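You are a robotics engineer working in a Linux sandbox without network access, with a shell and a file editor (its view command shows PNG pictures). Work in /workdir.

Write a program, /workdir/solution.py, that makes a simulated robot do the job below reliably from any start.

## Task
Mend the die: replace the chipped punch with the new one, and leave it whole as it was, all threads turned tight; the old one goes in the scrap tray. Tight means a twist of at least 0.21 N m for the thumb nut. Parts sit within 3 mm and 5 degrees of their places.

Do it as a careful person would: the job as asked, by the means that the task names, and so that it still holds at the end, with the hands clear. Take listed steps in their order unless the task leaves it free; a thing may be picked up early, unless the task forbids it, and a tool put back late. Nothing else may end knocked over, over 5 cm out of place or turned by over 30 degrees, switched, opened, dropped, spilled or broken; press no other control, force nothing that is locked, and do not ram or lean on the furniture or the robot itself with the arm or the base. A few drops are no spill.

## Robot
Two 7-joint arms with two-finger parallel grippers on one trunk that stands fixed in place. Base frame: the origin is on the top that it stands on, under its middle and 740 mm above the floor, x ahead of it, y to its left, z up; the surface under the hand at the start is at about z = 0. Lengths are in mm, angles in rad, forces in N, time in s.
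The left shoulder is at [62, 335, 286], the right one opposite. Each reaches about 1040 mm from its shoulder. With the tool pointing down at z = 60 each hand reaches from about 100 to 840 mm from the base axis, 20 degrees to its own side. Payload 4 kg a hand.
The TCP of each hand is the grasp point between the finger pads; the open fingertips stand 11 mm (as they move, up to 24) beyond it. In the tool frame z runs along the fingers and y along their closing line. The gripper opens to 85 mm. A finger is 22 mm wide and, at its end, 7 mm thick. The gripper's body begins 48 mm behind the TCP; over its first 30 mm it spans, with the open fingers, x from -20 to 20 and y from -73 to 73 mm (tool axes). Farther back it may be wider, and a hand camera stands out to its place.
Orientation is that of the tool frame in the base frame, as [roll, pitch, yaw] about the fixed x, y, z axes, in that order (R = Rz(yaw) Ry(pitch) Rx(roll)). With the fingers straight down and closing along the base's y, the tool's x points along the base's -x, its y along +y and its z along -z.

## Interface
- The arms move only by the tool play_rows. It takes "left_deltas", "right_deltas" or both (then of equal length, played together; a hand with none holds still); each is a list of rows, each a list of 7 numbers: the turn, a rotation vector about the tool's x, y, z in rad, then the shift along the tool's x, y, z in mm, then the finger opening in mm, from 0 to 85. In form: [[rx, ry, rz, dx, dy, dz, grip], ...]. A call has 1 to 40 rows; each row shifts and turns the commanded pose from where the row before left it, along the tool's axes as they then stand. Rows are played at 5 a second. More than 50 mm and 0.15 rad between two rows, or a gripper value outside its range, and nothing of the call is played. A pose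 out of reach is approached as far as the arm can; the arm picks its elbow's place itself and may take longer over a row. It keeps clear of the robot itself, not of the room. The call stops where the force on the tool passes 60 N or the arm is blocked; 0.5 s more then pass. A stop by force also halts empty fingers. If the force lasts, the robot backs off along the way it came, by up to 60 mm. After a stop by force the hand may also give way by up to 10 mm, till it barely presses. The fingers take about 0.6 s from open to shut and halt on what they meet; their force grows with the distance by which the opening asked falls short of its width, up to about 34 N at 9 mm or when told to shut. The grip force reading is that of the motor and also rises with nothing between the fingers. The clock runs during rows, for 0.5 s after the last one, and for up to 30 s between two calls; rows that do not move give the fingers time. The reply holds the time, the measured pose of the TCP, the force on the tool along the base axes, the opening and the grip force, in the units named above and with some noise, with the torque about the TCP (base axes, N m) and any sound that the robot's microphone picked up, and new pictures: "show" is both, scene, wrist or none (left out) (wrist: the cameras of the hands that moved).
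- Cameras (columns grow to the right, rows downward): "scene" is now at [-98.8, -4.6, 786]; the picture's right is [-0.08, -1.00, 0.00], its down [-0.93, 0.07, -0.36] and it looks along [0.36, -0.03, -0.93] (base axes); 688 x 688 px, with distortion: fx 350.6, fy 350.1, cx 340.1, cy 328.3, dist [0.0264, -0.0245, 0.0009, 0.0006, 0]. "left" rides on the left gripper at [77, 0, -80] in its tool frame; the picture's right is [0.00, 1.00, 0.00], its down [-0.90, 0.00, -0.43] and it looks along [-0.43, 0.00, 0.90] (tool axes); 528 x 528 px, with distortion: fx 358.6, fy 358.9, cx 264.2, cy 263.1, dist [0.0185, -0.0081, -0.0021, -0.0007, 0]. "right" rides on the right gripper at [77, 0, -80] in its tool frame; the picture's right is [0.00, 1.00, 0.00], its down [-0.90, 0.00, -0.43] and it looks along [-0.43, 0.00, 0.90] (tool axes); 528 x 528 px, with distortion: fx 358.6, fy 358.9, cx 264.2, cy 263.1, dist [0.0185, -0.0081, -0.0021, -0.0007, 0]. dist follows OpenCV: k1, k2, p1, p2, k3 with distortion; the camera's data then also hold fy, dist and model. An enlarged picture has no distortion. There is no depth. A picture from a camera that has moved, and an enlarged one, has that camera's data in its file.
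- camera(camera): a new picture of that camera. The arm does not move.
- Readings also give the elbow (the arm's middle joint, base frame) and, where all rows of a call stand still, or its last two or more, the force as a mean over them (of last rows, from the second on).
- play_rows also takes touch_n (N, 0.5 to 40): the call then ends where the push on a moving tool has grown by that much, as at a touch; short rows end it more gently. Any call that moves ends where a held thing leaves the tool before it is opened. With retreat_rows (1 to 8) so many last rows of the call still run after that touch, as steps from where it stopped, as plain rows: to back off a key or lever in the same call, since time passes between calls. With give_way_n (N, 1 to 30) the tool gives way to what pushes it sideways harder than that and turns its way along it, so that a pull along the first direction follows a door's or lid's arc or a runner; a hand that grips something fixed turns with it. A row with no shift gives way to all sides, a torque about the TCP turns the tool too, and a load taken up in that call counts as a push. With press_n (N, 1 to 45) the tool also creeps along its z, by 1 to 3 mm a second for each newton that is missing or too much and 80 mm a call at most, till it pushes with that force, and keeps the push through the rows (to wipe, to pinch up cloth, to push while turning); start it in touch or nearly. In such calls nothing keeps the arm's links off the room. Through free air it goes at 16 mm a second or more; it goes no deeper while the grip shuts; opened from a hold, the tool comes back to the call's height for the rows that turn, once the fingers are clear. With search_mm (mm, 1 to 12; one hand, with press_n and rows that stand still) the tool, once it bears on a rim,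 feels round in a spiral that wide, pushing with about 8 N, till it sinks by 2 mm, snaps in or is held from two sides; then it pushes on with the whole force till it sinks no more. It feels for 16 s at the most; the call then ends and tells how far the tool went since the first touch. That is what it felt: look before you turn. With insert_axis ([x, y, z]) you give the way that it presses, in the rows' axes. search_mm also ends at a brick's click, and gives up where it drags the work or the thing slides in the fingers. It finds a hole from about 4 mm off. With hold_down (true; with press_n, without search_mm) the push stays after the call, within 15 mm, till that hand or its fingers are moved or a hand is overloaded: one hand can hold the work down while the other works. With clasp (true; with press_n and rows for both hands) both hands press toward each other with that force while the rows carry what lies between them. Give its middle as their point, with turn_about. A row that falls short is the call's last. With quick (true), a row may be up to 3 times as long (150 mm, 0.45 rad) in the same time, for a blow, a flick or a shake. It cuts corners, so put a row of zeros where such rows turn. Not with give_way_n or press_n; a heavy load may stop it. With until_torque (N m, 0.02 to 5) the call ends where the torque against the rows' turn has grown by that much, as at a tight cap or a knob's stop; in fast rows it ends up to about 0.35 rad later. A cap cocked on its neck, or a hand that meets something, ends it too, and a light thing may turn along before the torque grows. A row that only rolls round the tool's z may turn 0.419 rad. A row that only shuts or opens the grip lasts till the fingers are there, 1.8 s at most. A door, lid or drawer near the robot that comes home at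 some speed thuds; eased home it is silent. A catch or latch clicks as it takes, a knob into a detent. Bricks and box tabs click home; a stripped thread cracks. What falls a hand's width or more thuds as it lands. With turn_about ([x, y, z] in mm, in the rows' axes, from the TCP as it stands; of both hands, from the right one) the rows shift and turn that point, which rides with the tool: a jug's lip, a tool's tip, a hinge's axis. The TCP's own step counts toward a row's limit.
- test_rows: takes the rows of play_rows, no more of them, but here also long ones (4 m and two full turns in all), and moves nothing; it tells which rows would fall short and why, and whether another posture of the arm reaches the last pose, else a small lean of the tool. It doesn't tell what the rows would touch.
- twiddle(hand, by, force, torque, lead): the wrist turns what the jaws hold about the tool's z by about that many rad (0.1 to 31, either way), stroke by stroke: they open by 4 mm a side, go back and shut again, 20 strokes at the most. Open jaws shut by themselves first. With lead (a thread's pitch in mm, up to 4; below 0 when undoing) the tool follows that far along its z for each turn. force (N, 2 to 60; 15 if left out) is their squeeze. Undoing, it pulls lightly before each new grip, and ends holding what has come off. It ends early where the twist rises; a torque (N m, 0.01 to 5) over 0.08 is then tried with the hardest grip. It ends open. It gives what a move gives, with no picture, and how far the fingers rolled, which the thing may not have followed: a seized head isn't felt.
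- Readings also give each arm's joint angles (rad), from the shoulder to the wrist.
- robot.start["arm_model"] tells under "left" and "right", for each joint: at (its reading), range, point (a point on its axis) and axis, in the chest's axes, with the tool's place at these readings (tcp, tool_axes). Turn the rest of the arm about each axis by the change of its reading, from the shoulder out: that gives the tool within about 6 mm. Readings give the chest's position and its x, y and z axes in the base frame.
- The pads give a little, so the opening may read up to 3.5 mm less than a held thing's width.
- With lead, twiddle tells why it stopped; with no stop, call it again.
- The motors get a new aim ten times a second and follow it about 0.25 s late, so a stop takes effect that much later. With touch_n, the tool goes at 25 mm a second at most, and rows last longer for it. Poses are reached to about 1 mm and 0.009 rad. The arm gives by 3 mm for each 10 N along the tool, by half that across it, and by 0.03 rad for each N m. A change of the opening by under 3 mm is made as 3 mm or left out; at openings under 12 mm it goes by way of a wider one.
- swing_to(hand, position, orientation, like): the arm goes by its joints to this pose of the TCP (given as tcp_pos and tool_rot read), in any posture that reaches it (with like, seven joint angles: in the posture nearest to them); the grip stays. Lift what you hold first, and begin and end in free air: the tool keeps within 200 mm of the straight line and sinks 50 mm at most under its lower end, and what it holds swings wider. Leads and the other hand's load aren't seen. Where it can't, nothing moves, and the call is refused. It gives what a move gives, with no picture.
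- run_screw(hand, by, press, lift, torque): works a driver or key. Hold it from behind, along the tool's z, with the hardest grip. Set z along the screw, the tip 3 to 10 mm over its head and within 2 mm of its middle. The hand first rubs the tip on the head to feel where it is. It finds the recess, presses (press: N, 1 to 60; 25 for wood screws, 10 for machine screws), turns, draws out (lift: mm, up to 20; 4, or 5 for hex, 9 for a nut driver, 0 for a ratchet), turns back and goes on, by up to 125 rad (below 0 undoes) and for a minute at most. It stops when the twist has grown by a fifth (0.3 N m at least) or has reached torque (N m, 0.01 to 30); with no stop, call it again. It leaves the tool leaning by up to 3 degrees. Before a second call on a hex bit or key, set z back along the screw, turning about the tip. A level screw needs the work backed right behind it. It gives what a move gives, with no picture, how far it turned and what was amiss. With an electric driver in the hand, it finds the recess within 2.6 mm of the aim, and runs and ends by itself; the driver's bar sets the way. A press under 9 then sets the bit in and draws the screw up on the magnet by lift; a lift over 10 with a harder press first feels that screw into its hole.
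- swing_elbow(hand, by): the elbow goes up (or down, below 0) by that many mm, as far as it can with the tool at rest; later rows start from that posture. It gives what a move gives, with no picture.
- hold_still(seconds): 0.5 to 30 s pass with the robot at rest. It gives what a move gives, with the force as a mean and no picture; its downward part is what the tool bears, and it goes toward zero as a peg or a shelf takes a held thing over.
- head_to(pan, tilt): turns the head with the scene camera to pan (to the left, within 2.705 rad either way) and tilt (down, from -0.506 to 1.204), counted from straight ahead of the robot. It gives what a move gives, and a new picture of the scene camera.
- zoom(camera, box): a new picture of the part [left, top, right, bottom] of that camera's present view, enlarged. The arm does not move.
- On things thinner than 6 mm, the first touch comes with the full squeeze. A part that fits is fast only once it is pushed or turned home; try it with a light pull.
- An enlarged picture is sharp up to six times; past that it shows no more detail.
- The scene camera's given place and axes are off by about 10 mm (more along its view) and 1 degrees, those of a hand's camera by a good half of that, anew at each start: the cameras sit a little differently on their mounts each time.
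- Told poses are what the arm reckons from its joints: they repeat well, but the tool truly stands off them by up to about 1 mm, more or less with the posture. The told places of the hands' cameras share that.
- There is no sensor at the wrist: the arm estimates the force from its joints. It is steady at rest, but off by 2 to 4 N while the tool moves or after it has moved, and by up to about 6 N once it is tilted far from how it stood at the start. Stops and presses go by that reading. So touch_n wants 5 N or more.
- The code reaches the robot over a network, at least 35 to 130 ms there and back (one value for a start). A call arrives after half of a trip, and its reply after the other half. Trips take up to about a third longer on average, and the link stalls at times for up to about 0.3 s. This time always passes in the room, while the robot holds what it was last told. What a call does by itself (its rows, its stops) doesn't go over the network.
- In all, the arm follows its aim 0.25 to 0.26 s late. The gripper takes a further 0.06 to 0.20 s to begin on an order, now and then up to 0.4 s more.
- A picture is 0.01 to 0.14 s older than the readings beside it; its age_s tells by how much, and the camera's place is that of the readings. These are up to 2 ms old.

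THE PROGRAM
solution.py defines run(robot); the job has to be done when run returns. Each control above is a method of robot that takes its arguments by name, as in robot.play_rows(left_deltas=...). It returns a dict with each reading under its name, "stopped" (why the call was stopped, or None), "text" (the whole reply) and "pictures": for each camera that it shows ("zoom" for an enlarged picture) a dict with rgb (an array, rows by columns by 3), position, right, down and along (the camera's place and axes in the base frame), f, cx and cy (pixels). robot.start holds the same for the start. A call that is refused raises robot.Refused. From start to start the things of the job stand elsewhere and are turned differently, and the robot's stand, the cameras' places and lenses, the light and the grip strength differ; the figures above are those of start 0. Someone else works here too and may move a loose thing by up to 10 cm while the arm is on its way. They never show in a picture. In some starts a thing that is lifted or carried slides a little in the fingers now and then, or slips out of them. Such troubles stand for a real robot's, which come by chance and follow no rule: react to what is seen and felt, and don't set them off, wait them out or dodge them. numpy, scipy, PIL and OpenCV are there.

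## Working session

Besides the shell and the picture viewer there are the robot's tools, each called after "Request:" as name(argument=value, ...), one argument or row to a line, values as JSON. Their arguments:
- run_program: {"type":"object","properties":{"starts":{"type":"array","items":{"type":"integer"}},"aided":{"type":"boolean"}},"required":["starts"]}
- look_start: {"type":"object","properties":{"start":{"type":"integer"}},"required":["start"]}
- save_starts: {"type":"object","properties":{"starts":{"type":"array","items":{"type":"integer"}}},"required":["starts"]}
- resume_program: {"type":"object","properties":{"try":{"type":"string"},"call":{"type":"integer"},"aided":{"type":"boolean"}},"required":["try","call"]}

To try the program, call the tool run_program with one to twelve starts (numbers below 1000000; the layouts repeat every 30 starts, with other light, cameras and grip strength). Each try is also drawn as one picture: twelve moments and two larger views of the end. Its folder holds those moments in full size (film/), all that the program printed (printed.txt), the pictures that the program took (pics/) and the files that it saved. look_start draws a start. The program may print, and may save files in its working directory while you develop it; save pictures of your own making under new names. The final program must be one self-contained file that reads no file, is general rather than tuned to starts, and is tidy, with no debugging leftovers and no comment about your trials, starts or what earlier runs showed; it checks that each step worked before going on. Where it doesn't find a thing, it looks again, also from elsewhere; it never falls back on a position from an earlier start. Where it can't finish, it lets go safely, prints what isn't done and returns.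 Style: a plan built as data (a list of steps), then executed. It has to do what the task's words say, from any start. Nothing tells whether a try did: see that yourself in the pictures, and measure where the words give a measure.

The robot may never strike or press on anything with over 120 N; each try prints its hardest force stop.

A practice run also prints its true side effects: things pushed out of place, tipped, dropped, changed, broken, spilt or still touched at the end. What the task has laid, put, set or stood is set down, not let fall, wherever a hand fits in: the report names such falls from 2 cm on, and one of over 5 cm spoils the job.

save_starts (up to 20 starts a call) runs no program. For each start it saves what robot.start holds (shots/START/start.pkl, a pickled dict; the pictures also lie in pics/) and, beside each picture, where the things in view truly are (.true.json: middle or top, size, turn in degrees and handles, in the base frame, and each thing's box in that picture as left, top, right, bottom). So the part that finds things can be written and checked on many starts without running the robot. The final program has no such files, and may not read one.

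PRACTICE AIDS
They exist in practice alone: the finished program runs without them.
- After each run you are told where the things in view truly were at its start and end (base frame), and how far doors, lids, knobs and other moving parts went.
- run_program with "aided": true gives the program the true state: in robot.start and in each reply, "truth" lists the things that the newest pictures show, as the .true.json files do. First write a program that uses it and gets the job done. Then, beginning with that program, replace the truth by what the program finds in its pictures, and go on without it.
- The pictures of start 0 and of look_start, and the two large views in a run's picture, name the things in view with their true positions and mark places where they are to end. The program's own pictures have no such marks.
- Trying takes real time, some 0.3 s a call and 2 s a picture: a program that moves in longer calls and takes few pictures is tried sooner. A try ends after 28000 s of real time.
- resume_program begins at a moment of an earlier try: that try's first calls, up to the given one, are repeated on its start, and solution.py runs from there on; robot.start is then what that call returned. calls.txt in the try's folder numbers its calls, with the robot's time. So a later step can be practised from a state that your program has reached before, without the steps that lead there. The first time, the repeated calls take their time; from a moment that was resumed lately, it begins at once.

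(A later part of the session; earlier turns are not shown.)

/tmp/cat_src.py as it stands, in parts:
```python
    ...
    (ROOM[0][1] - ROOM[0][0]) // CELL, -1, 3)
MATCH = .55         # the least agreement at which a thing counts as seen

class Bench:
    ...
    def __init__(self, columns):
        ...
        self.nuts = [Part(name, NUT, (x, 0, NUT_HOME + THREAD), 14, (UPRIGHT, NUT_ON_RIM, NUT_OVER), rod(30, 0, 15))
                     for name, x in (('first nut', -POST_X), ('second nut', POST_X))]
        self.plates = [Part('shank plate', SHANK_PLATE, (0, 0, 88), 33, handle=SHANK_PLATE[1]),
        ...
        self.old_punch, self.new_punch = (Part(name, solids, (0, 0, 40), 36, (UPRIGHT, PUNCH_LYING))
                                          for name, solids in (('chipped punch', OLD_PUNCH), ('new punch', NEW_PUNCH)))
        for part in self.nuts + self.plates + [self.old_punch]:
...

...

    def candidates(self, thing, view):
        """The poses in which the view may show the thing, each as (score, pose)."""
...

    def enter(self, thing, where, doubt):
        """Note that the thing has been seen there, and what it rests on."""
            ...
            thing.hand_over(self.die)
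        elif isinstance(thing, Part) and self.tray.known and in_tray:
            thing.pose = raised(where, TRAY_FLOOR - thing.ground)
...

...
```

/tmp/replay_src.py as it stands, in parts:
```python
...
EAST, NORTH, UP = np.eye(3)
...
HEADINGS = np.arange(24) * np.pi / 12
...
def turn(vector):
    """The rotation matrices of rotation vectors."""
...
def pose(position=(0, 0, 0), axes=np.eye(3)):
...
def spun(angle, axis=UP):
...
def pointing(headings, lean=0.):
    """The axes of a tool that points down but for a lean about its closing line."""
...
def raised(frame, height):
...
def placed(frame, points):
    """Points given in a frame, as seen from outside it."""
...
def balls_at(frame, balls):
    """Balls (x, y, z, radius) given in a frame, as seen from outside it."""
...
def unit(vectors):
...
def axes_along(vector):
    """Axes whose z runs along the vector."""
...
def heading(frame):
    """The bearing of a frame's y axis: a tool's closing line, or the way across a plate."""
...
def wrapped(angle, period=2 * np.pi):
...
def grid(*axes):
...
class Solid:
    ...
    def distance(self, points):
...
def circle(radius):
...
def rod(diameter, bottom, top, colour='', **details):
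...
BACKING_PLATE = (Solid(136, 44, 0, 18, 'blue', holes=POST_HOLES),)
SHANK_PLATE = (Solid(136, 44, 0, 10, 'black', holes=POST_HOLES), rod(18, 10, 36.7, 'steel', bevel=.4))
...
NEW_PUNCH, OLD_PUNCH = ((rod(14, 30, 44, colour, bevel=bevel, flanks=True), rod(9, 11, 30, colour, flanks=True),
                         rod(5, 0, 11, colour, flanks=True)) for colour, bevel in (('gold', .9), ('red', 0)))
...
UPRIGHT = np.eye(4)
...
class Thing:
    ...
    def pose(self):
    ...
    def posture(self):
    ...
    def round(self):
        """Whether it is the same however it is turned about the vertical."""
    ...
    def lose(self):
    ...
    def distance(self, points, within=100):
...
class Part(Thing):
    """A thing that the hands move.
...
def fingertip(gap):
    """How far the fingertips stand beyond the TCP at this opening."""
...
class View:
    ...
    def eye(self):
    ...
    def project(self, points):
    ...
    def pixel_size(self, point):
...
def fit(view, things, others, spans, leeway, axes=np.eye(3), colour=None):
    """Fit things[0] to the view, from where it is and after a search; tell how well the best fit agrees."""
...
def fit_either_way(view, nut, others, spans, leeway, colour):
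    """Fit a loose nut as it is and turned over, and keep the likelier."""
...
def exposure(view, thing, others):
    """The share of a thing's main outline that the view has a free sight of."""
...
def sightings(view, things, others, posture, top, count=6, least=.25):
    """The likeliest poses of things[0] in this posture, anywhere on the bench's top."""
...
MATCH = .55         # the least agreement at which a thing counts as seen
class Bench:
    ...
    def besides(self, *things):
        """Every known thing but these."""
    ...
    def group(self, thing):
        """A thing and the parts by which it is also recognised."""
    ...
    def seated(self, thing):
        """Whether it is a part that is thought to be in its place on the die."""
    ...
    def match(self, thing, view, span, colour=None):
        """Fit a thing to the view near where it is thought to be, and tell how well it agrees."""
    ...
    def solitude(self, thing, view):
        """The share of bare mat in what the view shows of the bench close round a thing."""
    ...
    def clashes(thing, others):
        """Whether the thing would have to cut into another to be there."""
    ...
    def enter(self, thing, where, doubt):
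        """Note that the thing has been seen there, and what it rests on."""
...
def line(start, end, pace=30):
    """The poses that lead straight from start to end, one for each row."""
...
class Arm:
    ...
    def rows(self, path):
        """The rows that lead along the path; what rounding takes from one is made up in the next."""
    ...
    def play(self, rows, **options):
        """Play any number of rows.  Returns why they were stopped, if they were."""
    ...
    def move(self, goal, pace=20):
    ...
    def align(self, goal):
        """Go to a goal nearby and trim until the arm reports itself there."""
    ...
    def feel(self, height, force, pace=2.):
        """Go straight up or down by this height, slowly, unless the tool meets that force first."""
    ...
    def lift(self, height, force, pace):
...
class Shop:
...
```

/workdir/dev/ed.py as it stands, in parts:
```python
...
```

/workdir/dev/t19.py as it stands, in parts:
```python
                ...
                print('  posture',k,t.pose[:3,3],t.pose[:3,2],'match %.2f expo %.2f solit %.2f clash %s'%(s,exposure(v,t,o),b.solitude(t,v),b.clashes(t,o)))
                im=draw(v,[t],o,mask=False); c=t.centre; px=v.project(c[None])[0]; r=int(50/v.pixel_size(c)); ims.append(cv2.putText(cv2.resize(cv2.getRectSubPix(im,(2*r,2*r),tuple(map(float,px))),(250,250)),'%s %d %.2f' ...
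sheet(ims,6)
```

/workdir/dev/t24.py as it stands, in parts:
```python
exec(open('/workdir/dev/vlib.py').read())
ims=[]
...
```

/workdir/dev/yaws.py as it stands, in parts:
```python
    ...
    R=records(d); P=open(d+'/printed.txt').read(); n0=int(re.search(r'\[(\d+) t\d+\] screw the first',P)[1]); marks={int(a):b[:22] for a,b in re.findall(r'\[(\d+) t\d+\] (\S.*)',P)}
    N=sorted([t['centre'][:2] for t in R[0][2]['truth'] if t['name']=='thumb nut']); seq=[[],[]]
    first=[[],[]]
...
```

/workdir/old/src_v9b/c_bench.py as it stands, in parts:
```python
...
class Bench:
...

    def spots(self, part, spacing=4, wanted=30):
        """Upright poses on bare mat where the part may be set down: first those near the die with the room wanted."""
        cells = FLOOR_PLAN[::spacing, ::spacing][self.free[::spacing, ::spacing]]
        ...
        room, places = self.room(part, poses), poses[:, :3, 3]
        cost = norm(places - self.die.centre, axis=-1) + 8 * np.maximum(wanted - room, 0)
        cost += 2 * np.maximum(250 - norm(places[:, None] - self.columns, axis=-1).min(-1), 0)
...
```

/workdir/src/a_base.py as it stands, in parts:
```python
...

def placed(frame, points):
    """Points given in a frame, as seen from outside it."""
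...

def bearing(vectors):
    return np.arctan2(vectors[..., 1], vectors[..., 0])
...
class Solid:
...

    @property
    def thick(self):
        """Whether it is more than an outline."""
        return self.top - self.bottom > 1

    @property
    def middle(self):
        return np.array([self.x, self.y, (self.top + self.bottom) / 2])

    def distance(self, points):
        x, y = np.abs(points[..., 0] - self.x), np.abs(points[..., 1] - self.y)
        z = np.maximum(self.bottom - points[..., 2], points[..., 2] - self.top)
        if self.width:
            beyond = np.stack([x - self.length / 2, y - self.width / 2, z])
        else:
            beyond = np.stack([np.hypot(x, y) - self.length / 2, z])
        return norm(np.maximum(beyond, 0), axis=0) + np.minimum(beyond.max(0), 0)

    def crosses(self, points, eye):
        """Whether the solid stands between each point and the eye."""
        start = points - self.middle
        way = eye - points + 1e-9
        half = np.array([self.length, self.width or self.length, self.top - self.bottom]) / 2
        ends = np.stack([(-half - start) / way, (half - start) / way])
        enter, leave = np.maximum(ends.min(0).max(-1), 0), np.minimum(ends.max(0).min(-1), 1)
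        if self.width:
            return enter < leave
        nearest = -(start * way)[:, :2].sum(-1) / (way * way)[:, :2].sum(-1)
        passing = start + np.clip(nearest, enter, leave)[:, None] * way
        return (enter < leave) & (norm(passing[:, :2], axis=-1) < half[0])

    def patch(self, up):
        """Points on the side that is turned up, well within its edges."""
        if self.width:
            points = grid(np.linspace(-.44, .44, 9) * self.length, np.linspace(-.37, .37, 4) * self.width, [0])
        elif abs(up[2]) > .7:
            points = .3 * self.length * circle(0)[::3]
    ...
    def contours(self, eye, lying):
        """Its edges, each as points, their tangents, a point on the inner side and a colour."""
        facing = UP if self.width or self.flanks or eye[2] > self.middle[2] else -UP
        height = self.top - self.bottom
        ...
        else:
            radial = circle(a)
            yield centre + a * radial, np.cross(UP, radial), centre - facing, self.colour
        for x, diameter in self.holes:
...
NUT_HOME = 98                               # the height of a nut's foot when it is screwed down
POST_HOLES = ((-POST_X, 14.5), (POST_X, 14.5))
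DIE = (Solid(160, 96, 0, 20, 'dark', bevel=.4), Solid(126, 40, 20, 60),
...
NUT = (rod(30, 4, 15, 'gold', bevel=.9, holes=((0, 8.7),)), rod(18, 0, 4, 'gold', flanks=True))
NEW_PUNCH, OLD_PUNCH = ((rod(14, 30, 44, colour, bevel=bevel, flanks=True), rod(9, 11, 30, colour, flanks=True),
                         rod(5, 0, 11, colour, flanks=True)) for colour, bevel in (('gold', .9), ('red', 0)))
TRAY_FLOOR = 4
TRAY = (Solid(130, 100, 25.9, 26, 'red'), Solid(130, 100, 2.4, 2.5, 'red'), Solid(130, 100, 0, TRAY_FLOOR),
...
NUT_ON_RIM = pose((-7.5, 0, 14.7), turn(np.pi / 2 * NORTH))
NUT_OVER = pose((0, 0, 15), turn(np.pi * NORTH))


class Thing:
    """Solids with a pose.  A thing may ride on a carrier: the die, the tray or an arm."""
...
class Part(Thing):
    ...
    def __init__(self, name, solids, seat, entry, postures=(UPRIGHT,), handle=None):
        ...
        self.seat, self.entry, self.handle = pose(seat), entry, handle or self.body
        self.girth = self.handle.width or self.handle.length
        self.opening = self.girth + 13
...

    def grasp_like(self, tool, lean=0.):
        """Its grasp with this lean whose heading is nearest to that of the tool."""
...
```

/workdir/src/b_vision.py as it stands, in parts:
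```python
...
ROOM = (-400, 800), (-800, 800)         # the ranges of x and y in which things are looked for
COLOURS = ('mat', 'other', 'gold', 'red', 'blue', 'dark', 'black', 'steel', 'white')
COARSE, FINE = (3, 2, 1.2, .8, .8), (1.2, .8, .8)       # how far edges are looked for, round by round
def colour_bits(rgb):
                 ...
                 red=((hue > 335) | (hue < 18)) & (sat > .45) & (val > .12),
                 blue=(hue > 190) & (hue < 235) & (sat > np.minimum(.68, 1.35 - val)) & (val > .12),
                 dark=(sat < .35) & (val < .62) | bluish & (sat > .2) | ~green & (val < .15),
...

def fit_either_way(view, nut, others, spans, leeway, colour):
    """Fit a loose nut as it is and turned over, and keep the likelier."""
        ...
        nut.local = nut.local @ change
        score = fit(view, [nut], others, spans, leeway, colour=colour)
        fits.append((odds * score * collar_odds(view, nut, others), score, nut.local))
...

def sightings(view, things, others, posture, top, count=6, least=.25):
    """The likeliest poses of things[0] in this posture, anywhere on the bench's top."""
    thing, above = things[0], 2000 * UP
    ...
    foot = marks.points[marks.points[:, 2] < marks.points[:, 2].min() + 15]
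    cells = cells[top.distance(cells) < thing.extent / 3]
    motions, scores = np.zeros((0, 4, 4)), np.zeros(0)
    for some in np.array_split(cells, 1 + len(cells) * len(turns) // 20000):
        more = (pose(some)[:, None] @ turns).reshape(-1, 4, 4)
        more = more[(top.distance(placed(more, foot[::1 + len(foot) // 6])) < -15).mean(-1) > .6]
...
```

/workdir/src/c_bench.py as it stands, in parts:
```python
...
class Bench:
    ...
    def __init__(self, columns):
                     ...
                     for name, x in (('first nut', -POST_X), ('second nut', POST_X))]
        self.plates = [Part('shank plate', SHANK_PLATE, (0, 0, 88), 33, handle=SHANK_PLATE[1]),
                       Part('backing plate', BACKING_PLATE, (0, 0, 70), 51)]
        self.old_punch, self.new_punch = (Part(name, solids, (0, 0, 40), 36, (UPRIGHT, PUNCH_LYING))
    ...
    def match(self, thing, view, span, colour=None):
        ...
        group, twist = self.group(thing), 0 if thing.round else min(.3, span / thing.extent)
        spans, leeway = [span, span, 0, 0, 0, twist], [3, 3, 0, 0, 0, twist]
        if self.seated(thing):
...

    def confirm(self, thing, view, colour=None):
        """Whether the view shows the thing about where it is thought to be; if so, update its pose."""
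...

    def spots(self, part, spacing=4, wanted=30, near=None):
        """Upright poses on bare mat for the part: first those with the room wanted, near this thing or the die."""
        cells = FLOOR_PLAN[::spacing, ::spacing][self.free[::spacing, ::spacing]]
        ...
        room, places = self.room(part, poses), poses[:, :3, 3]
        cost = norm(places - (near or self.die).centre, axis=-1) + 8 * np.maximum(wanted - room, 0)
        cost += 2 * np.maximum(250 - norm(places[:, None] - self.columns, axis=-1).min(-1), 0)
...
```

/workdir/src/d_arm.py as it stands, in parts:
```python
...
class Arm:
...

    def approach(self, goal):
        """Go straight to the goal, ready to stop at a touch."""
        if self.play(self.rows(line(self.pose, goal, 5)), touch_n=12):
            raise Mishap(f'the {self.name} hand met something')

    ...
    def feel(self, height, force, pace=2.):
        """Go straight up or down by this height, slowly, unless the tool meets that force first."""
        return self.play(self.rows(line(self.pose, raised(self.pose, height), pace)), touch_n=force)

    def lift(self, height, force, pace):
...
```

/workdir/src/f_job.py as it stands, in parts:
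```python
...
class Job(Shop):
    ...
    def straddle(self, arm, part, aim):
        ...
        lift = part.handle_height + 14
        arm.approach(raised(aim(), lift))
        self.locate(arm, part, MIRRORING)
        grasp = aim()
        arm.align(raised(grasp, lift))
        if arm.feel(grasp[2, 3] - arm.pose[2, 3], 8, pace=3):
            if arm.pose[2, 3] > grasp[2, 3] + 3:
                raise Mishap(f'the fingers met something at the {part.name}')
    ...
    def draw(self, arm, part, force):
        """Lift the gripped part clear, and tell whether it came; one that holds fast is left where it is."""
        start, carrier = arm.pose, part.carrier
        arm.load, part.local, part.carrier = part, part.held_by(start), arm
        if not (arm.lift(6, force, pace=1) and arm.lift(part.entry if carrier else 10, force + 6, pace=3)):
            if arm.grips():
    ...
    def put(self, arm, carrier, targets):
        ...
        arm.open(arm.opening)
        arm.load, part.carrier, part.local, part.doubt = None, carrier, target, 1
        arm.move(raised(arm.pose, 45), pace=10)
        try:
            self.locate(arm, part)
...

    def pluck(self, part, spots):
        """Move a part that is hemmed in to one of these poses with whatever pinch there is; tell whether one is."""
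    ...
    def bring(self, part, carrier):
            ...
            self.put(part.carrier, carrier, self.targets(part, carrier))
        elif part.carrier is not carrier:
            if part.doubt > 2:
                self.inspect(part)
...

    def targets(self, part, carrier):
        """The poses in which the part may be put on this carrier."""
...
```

```bash
cd /workdir; cat > /tmp/e1.py <<'E'
exec(open('/workdir/dev/ed.py').read())
# colours
sub(Z,"""NEW_PUNCH, OLD_PUNCH = ((rod(14, 30, 44, colour, bevel=bevel, flanks=True), rod(9, 11, 30, colour, flanks=True),
                         rod(5, 0, 11, colour, flanks=True)) for colour, bevel in (('gold', .9), ('red', 0)))
""","""NEW_PUNCH, OLD_PUNCH = ((rod(14, 30, 44, head, bevel=bevel, flanks=True), rod(9, 11, 30, stem, flanks=True),
                         rod(5, 0, 11, stem, flanks=True))
                        for head, stem, bevel in (('gold', 'gold', .9), ('red', 'brown', 0)))
""")
sub(V,"'gold', 'red', 'blue',","'gold', 'red', 'brown', 'blue',")
sub(V,"""                 blue=(hue > 190)""","""                 brown=(hue > 6) & (hue < 50) & (sat > .25) & (val < .5),
                 blue=(hue > 190)""")
# geometry
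sub(Z,'''def bearing(vectors):''','''def tilting(start, end):
    """The least rotation that brings one direction into another."""
    axis = np.cross(start, end)
    return turn(np.arctan2(norm(axis), start @ end) * unit(axis))


def bearing(vectors):''')
sub(Z,'''        if self.width:
            points = grid(np.linspace(-.44, .44, 9) * self.length, np.linspace(-.37, .37, 4) * self.width, [0])
''','''        lengthwise = np.linspace(-.44, .44, 9) * self.length
        if self.width and self.holes and abs(up[1]) > .7:
            return self.middle + grid(lengthwise, [np.sign(up[1]) * self.width / 2], [-2, 2])
        if self.width:
            points = grid(lengthwise, np.linspace(-.37, .37, 4) * self.width, [0])
''')
cut(Z,"        facing = UP if self.width or self.flanks","        else:\n            radial = circle(a)",'''        on_edge = lying and self.width and self.holes
        facing = UP if self.width and not on_edge or self.flanks or eye[2] > self.middle[2] else -UP
        height = self.top - self.bottom
        centre = self.middle + height / 2 * facing
        half = np.array([self.length / 2 - self.bevel, self.width / 2 - self.bevel, height / 2])
        if self.width:
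            for face in (facing, np.sign(eye[1]) * NORTH) if on_edge else (UP,) if eye[2] > self.top else ():
                middle, across = self.middle + face * half, np.cross(face, EAST)
                ends = EAST * half - CORNER * face * NORTH
                for along, side in ((EAST, across * half), (across, ends)):
                    reach = np.abs(along) @ half
                    steps = np.linspace(5 - reach, reach - 5, int(np.clip(reach / 2.5, 4, 32)))[:, None]
                    for sign in (-1, 1):
                        yield middle + steps * along + side * (sign, sign if along is EAST else 1, sign), along, middle, self.colour
''')
sub(Z,'''            radial = circle(a)
            yield centre + a * radial,''','''            radial = circle(half[0])
            yield centre + half[0] * radial,''')
sub(Z,"POST_HOLES = ","CORNER = 3.5                                # by this much the plates' corners are cut off\nPOST_HOLES = ")
sub(Z,"NUT_OVER = pose((0, 0, 15), turn(np.pi * NORTH))\n","""NUT_OVER = pose((0, 0, 15), turn(np.pi * NORTH))
ON_EDGE = pose((0, 7, 22), turn(np.pi / 2 * EAST))
TIPPING = pose((0, 0, 18), turn(.95 * EAST))        # a plate that is let go like this lies down on its face
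""")
sub(Z,'''    @property
    def breadth(self):''','''    @property
    def askew(self):
        """Whether it is loose but does not rest on the bench alone."""
        tilts = np.arccos(np.clip([self.pose[2, 2], self.posture[2, 2]], -1, 1))
        return self.carrier is None and (abs(self.ground) > 3 or np.ptp(tilts) > .06)

    @property
    def breadth(self):''')
cut(Z,"        self.girth = self.handle.width","    def grasp_like",'''
    @property
    def on_edge(self):
        """Whether it is a plate that stands on its edge and has no shank to be taken by."""
        return self.lying and self.handle.width > 0

    @property
    def girth(self):
        """The width between the fingers that hold it."""
        return self.handle.top - self.handle.bottom if self.on_edge else self.handle.width or self.handle.length

    @property
    def opening(self):
        return self.girth + 13

    @property
    def handle_height(self):
        return self.girth if self.lying else self.handle.top - self.handle.bottom

    def grasps(self, lean, headings=HEADINGS):
        """The poses of a tool that grips it with this lean, with the fingertips just above the handle's foot."""
        axis, either_way, tilt, depth = self.pose[:3, 2], np.array([0, np.pi]), np.eye(3), 5.5
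        if self.on_edge:
            tilt, headings = tilting(axis * (1, 1, 0), axis), bearing(axis) + either_way
        elif self.lying and not self.body.width:
            headings = bearing(axis) - np.pi / 2 + either_way
        else:
            tilt, depth = tilting(np.sign(axis[2] + .7) * UP, axis), .39 * (self.handle.top - self.handle.bottom)
            if self.body.width:
                headings = heading(tilt.T @ self.pose[:3, :3]) + self.lying * np.pi / 2 + either_way
        sine = np.sin(lean)
        depth = min(depth, (depth - (11 - 10 * abs(sine)) * abs(sine)) / np.cos(lean))
        middle = placed(self.pose, self.handle.middle[None])[0]
        return pose(middle, tilt @ pointing(headings, lean)) @ pose((10 * sine, 0, depth - fingertip(self.girth)))

''')
sub(B,"""Part('shank plate', SHANK_PLATE, (0, 0, 88), 33, handle=SHANK_PLATE[1]),
                       Part('backing plate', BACKING_PLATE, (0, 0, 70), 51)]""","""Part('shank plate', SHANK_PLATE, (0, 0, 88), 33, (UPRIGHT, ON_EDGE), SHANK_PLATE[1]),
                       Part('backing plate', BACKING_PLATE, (0, 0, 70), 51, (UPRIGHT, ON_EDGE))]""")
# matching
sub(V,"def fit_either_way(view, nut, others, spans, leeway, colour):","def fit_either_way(view, nut, others, spans, leeway, axes, colour):")
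sub(V,"score = fit(view, [nut], others, spans, leeway, colour=colour)","score = fit(view, [nut], others, spans, leeway, axes, colour)")
cut(B,"        spans, leeway = [span, span, 0, 0, 0, twist]","    def confirm",'''        spans, leeway, axes = [span, span, 0, 0, 0, twist], [3, 3, 0, 0, 0, twist], np.eye(3)
        if self.seated(thing):
            thing.pose, spans, leeway = self.die.pose @ thing.seat, np.zeros(6), [1.5, 1.5, .9, 0, 0, .02]
            if thing in self.nuts:
                spans, leeway = [0, 0, 11, 0, 0, 0], [1, 1, 3, 0, 0, 0]
        elif thing.askew:
            spans[2], leeway, axes = 20, [3, 3, 10, .2, .2, .2], axes_along(thing.centre - view.eye)
        if thing in self.nuts and thing.carrier is None and not self.seated(thing):
            return fit_either_way(view, thing, self.besides(thing), spans, leeway, axes, colour)
        return fit(view, group, self.besides(*group), spans, leeway, axes, colour)

''')
E
python3 /tmp/e1.py; cat /tmp/h1.txt /tmp/h2.txt; ls data/028*
```

```text
data/028_start260.pkl
data/028_start262.pkl
data/028_start264.pkl
data/028_start265.pkl
data/028_start270.pkl
data/028_start274.pkl
```

```bash
cd /workdir; cat > /tmp/e2.py <<'E'
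exec(open('/workdir/dev/ed.py').read())
cut(Z,"                ends = EAST * half - CORNER","        else:\n            radial = circle(half[0])",'''                for along, side, sunk in ((EAST, across, 0), (across, EAST, CORNER * face * NORTH)):
                    reach = np.abs(along) @ half
                    steps = np.linspace(5 - reach, reach - 5, int(np.clip(reach / 2.5, 4, 32)))[:, None]
                    for sign in (-1, 1):
                        yield middle + steps * along + sign * side * half - sunk, along, middle, self.colour
''')
cut(B,"    def candidates(self","    def enter(self",'''    def propped(self, part, within):
        """Whether the part is this near to something that may hold it up, and not sunk into the bench."""
        balls = balls_at(part.pose, part.balls())
        props = [thing for thing in self.besides(part) if isinstance(thing.carrier, (Thing, type(None)))]
        gap = min((thing.distance(balls[:, :3]) - balls[:, 3] - thing.doubt).min() for thing in props)
        return gap < within and (balls[:, 2] - balls[:, 3]).min() > -within

    def weigh(self, thing, view):
        """Fit the thing to the view from a guess, and tell how likely it is to be there."""
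        others = self.besides(*self.group(thing))
        if thing.askew and not self.propped(thing, 20):
            return 0
        if thing.askew:
            self.match(thing, view, 8)
        score = self.match(thing, view, 6 + thing.breadth / 20)
        if not self.seated(thing):
            if self.clashes(thing, others):
                return 0
            if thing.askew:
                score *= .85 * self.propped(thing, 6)
        return score * min(1, .4 + exposure(view, thing, others)) * min(1, .3 + self.solitude(thing, view))

    def candidates(self, thing, view):
        """The poses in which the view may show the thing, each as (score, pose).  A part may lie on other things."""
        before, carrier, found = thing.pose, thing.carrier, []
        group, loose, thing.carrier = self.group(thing), isinstance(thing, Part), None
        for level in (0, *LEDGES * loose):
            guesses = [guess for posture in thing.postures
                       for guess in sightings(view, group, self.besides(*group), raised(posture, level), self.top)]
            for guess in guesses + [self.die.pose @ thing.seat] if loose and self.die.known and not level else guesses:
                thing.pose = guess
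                score = self.weigh(thing, view)
                flipped = thing.upright and abs(wrapped(heading(thing.pose) - heading(before))) > np.pi / 2
                if score > MATCH:
                    found.append((score, thing.pose @ spun(np.pi * flipped)))
            if any(score > .8 for score, _ in found):
                break
        thing.carrier = carrier
        thing.pose = before
        return found

''')
sub(B,"MATCH = .55 ","LEDGES = (12, 40, 70, 100)      # the heights round which a part that has fallen on something is looked for\nMATCH = .55 ")
sub(B,"self.tray.known and in_tray:","self.tray.known and in_tray and thing.ground < 10:")
E
python3 /tmp/e2.py; cat > dev/t25.py <<'E'
"""t25.py RUN:part:n,n,... : best candidates against the truth"""
exec(open('/workdir/dev/vlib.py').read())
ims=[]; TN={'first nut':'thumb nut','second nut':'thumb nut','new punch':'punch'}
for a in sys.argv[1:]:
    run,nm,ns=a.split(':'); D=dataset('028_start'+run if len(run)==3 else run)
    if '-' in ns: lo,hi=map(int,ns.split('-')); E=[e for e in D if lo<=e['n']<=hi]
    else: E=[e for e in D if e['n'] in map(int,ns.split(','))]
    for e in E:
        b=bench_of(e['before']); t=b[nm]; v=view_of(e); t.lose(); o=b.besides(t); t0=time.time()
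        F=sorted(b.candidates(t,v),key=lambda x:-x[0]); dt=time.time()-t0
        tr=[x for x in e['truth'] if x['name']==TN.get(nm,nm)]
        if not F: print(run,e['n'],e['cam'][0],'none %.1fs'%dt,[x.get('centre') for x in tr]); continue
        for s,w in F[:1]:
            t.pose=w; c=t.centre
            x=min(tr,key=lambda x:norm(np.array(x['centre'])-c)) if tr else {}
            print(run,e['n'],e['cam'][0],'%.2f'%s,c.round(0),'tilt %.0f'%np.degrees(np.arccos(np.clip(w[2,2],-1,1))),'askew' if t.askew else '','seated' if b.seated(t) else '','| true',x.get('centre'),x.get('tilt'),'n=%d %.1fs'%(len(F),dt))
            im=draw(v,[t],o,mask=False); px=v.project(c[None])[0]; r=int((t.extent+10)/v.pixel_size(c)); ims.append(cv2.putText(cv2.resize(cv2.getRectSubPix(im,(2*r,2*r),tuple(map(float,px))),(250,250)),'%s %d %.2f'%(run[-3:],e['n'],s),(4,16),0,.6,(255,255,255),1))
if ims: sheet(ims,6)
E
export OMP_NUM_THREADS=1 OPENBLAS_NUM_THREADS=1; python3 dev/t25.py '264:shank plate:262,281,284' '265:first nut:189,214' '274:backing plate:495,520,523' '262:backing plate:431,449,450' '260:chipped punch:360,364'; ls data/028*
```

```text
264 262 l 0.90 [ 227. -169.   22.] tilt 90   | true [241.0, -170.0, 22.0] 90 n=1 5.3s
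264 281 l 0.86 [ 228. -169.   22.] tilt 90   | true [241.0, -170.0, 22.0] 90 n=1 5.0s
264 284 l 0.92 [ 227. -168.   22.] tilt 90   | true [241.0, -170.0, 22.0] 90 n=1 4.5s
265 189 l 0.82 [ 193. -192.  107.] tilt 1 askew  | true [192.0, -193.0, 105.0] 180 n=1 15.9s
265 214 l none 27.4s [[192.0, -193.0, 105.0], [200.0, -120.0, 105.0]]
274 495 r none 13.3s [[265.0, 272.0, 22.0]]
274 520 r 0.67 [265. 273.  22.] tilt 90   | true [265.0, 272.0, 22.0] 90 n=2 13.2s
274 523 r 0.78 [265. 274.  22.] tilt 90   | true [265.0, 272.0, 22.0] 90 n=2 20.2s
262 431 l 0.85 [ 148. -125.   16.] tilt 9 askew  | true [146.0, -124.0, 15.0] 8 n=2 9.5s
262 449 l 0.85 [ 147. -125.   16.] tilt 8 askew  | true [146.0, -124.0, 15.0] 8 n=2 9.8s
262 450 l 0.85 [ 148. -125.   16.] tilt 8 askew  | true [146.0, -124.0, 15.0] 8 n=2 9.2s
260 360 r 0.86 [ 368. -207.    7.] tilt 83   | true [378.0, -220.0, 6.0] 83 n=10 1.9s
260 364 r 0.88 [ 368. -207.    7.] tilt 83   | true [378.0, -220.0, 6.0] 83 n=9 1.1s
data/028_start260.pkl
data/028_start261.pkl
data/028_start262.pkl
data/028_start263.pkl
data/028_start264.pkl
data/028_start265.pkl
data/028_start266.pkl
data/028_start270.pkl
data/028_start274.pkl
```

View /workdir/m.png

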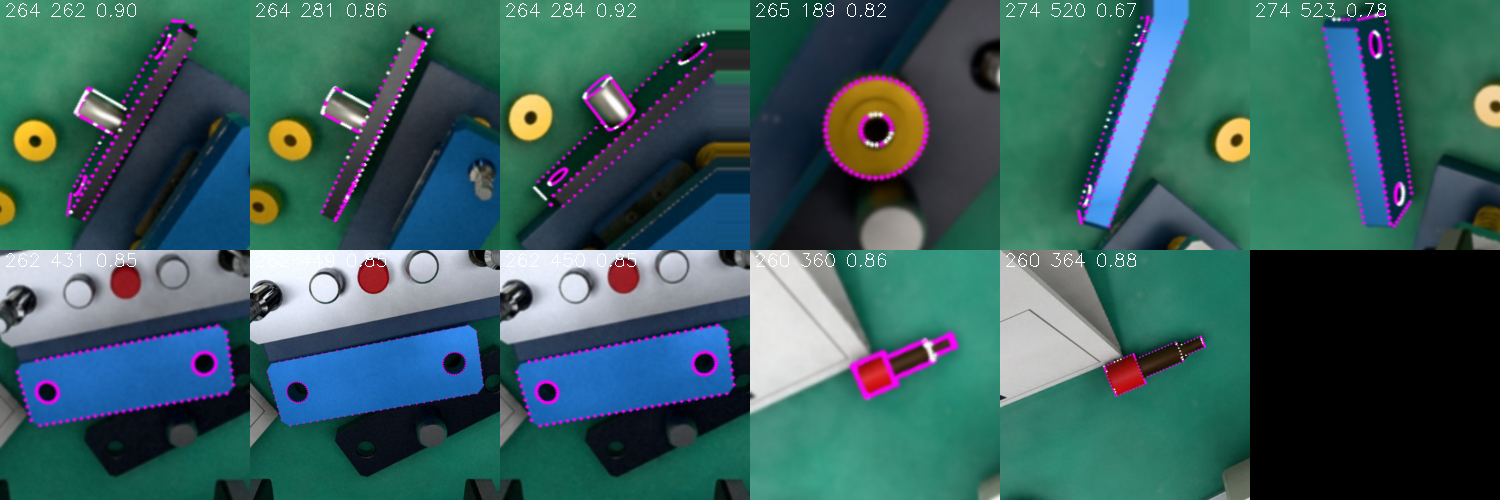

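```bash
cd /workdir; cat > /tmp/e3.py <<'E'
exec(open('/workdir/dev/ed.py').read())
sub(Z,'''def placed(frame, points):''','''def backed(tool, distance):
    """The pose of a tool that is drawn up off what lies between its fingers, square to its closing line."""
    return pose(distance * unit(UP - tool[2, 1] * tool[:3, 1])) @ tool


def placed(frame, points):''')
sub(V,'''def sightings(view, things, others, posture, top, count=6, least=.25):
    """The likeliest poses of things[0] in this posture, anywhere on the bench's top."""''','''def sightings(view, things, others, posture, top, count=6, least=.25):
    """The likeliest poses of things[0] in this posture, anywhere on the bench's top or, if askew, by another thing."""''')
sub(V,'''    cells = cells[top.distance(cells) < thing.extent / 3]
''','''    cells = cells[top.distance(cells) < thing.extent / 3]
    if thing.askew:
        cells = cells[np.min([other.distance(cells) for other in others], axis=0) < thing.breadth / 2 + 20]
''')
sub(J,'''        arm.approach(raised(aim(), lift))
        self.locate(arm, part, MIRRORING)
        grasp = aim()
        arm.align(raised(grasp, lift))
        if arm.feel(grasp[2, 3] - arm.pose[2, 3], 8, pace=3):
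''','''        arm.approach(backed(aim(), lift))
        self.locate(arm, part, MIRRORING)
        grasp = aim()
        arm.align(backed(grasp, lift))
        if arm.probe(backed(arm.pose, -lift), 8, pace=3):
''')
sub(A,'''    def approach(self, goal):
        """Go straight to the goal, ready to stop at a touch."""
        if self.play(self.rows(line(self.pose, goal, 5)), touch_n=12):
''','''    def probe(self, goal, force, pace):
        """Go straight to the goal, slowly, unless the tool meets that force first; tell whether it did."""
        return bool(self.play(self.rows(line(self.pose, goal, pace)), touch_n=force))

    def approach(self, goal):
        if self.probe(goal, 12, pace=5):
''')
sub(A,'''        """Go straight up or down by this height, slowly, unless the tool meets that force first."""
        return self.play(self.rows(line(self.pose, raised(self.pose, height), pace)), touch_n=force)
''','''        """Probe straight up or down by this height."""
        return self.probe(raised(self.pose, height), force, pace)
''')
sub(J,"        if arm.probe(backed(arm.pose, -lift), 8, pace=3):\n","        if arm.probe(grasp, 8, pace=3):\n")
sub(J,'''        start, carrier = arm.pose, part.carrier
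''','''        start, carrier, entry = arm.pose, part.carrier, part.entry if part.carrier or part.askew else 10
''')
sub(J,"arm.lift(part.entry if carrier else 10, force + 6, pace=3)","arm.lift(entry, force + 6, pace=3)")
sub(J,'''target, 1
        arm.move(raised(arm.pose, 45), pace=10)
''','''target, 1
        arm.move(backed(arm.pose, 45), pace=10)
''')
cut(J,"        elif part.carrier is not carrier:\n","    def targets",'''        elif part.carrier is not carrier or part.askew:
            if part.doubt > 2:
                self.inspect(part)
            if part.on_edge:
                self.lay_down(part)
            if carrier and not (part.upright or part.body.flanks):
                self.carry(part, None)
            self.carry(part, carrier)

''')
sub(J,'''    def pluck(self''','''    def lay_down(self, part):
        """Bring a plate that stands on its edge onto its face."""
        spots = self.bench.spots(part, wanted=60) @ TIPPING
        if not self.holds(part, spots):
            self.make_room(part)
        self.shift(part, spots)

    def pluck(self''')
sub(B,'''    def spots(self, part, spacing=4, wanted=30, near=None):
        """Upright poses on bare mat for the part: first those with the room wanted, near this thing or the die."""''','''    def spots(self, part, spacing=4, wanted=30):
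        """Upright poses on bare mat for the part: first those with the room wanted, near the die."""''')
sub(B,"(near or self.die).centre","self.die.centre")
E
python3 /tmp/e3.py; grep -n "girth\|\.opening" src/f_job.py | head -30;  cat /tmp/h1.txt /tmp/h2.txt; ps aux | grep harvest | wc -l
```

```text
55:        options, best, hand = [], np.inf, hand_on(part.opening, part.girth)
99:        arm.open(opening or part.opening)
211:        targets, _, drop = self.placings(arm, part, hand_on(arm.opening, arm.girth), part.local, targets)
218:        arm.open(arm.opening)
358:            arm.open(nut.opening)
372:            arm.open(nut.opening)
416:            if not arm.load and arm.grip != arm.opening:
417:                arm.open(arm.opening)
runs/028_start262 209
runs/028_start264 92
runs/028_start265 69
runs/028_start274 138
runs/028_start270 130
runs/028_start261 63
2
```

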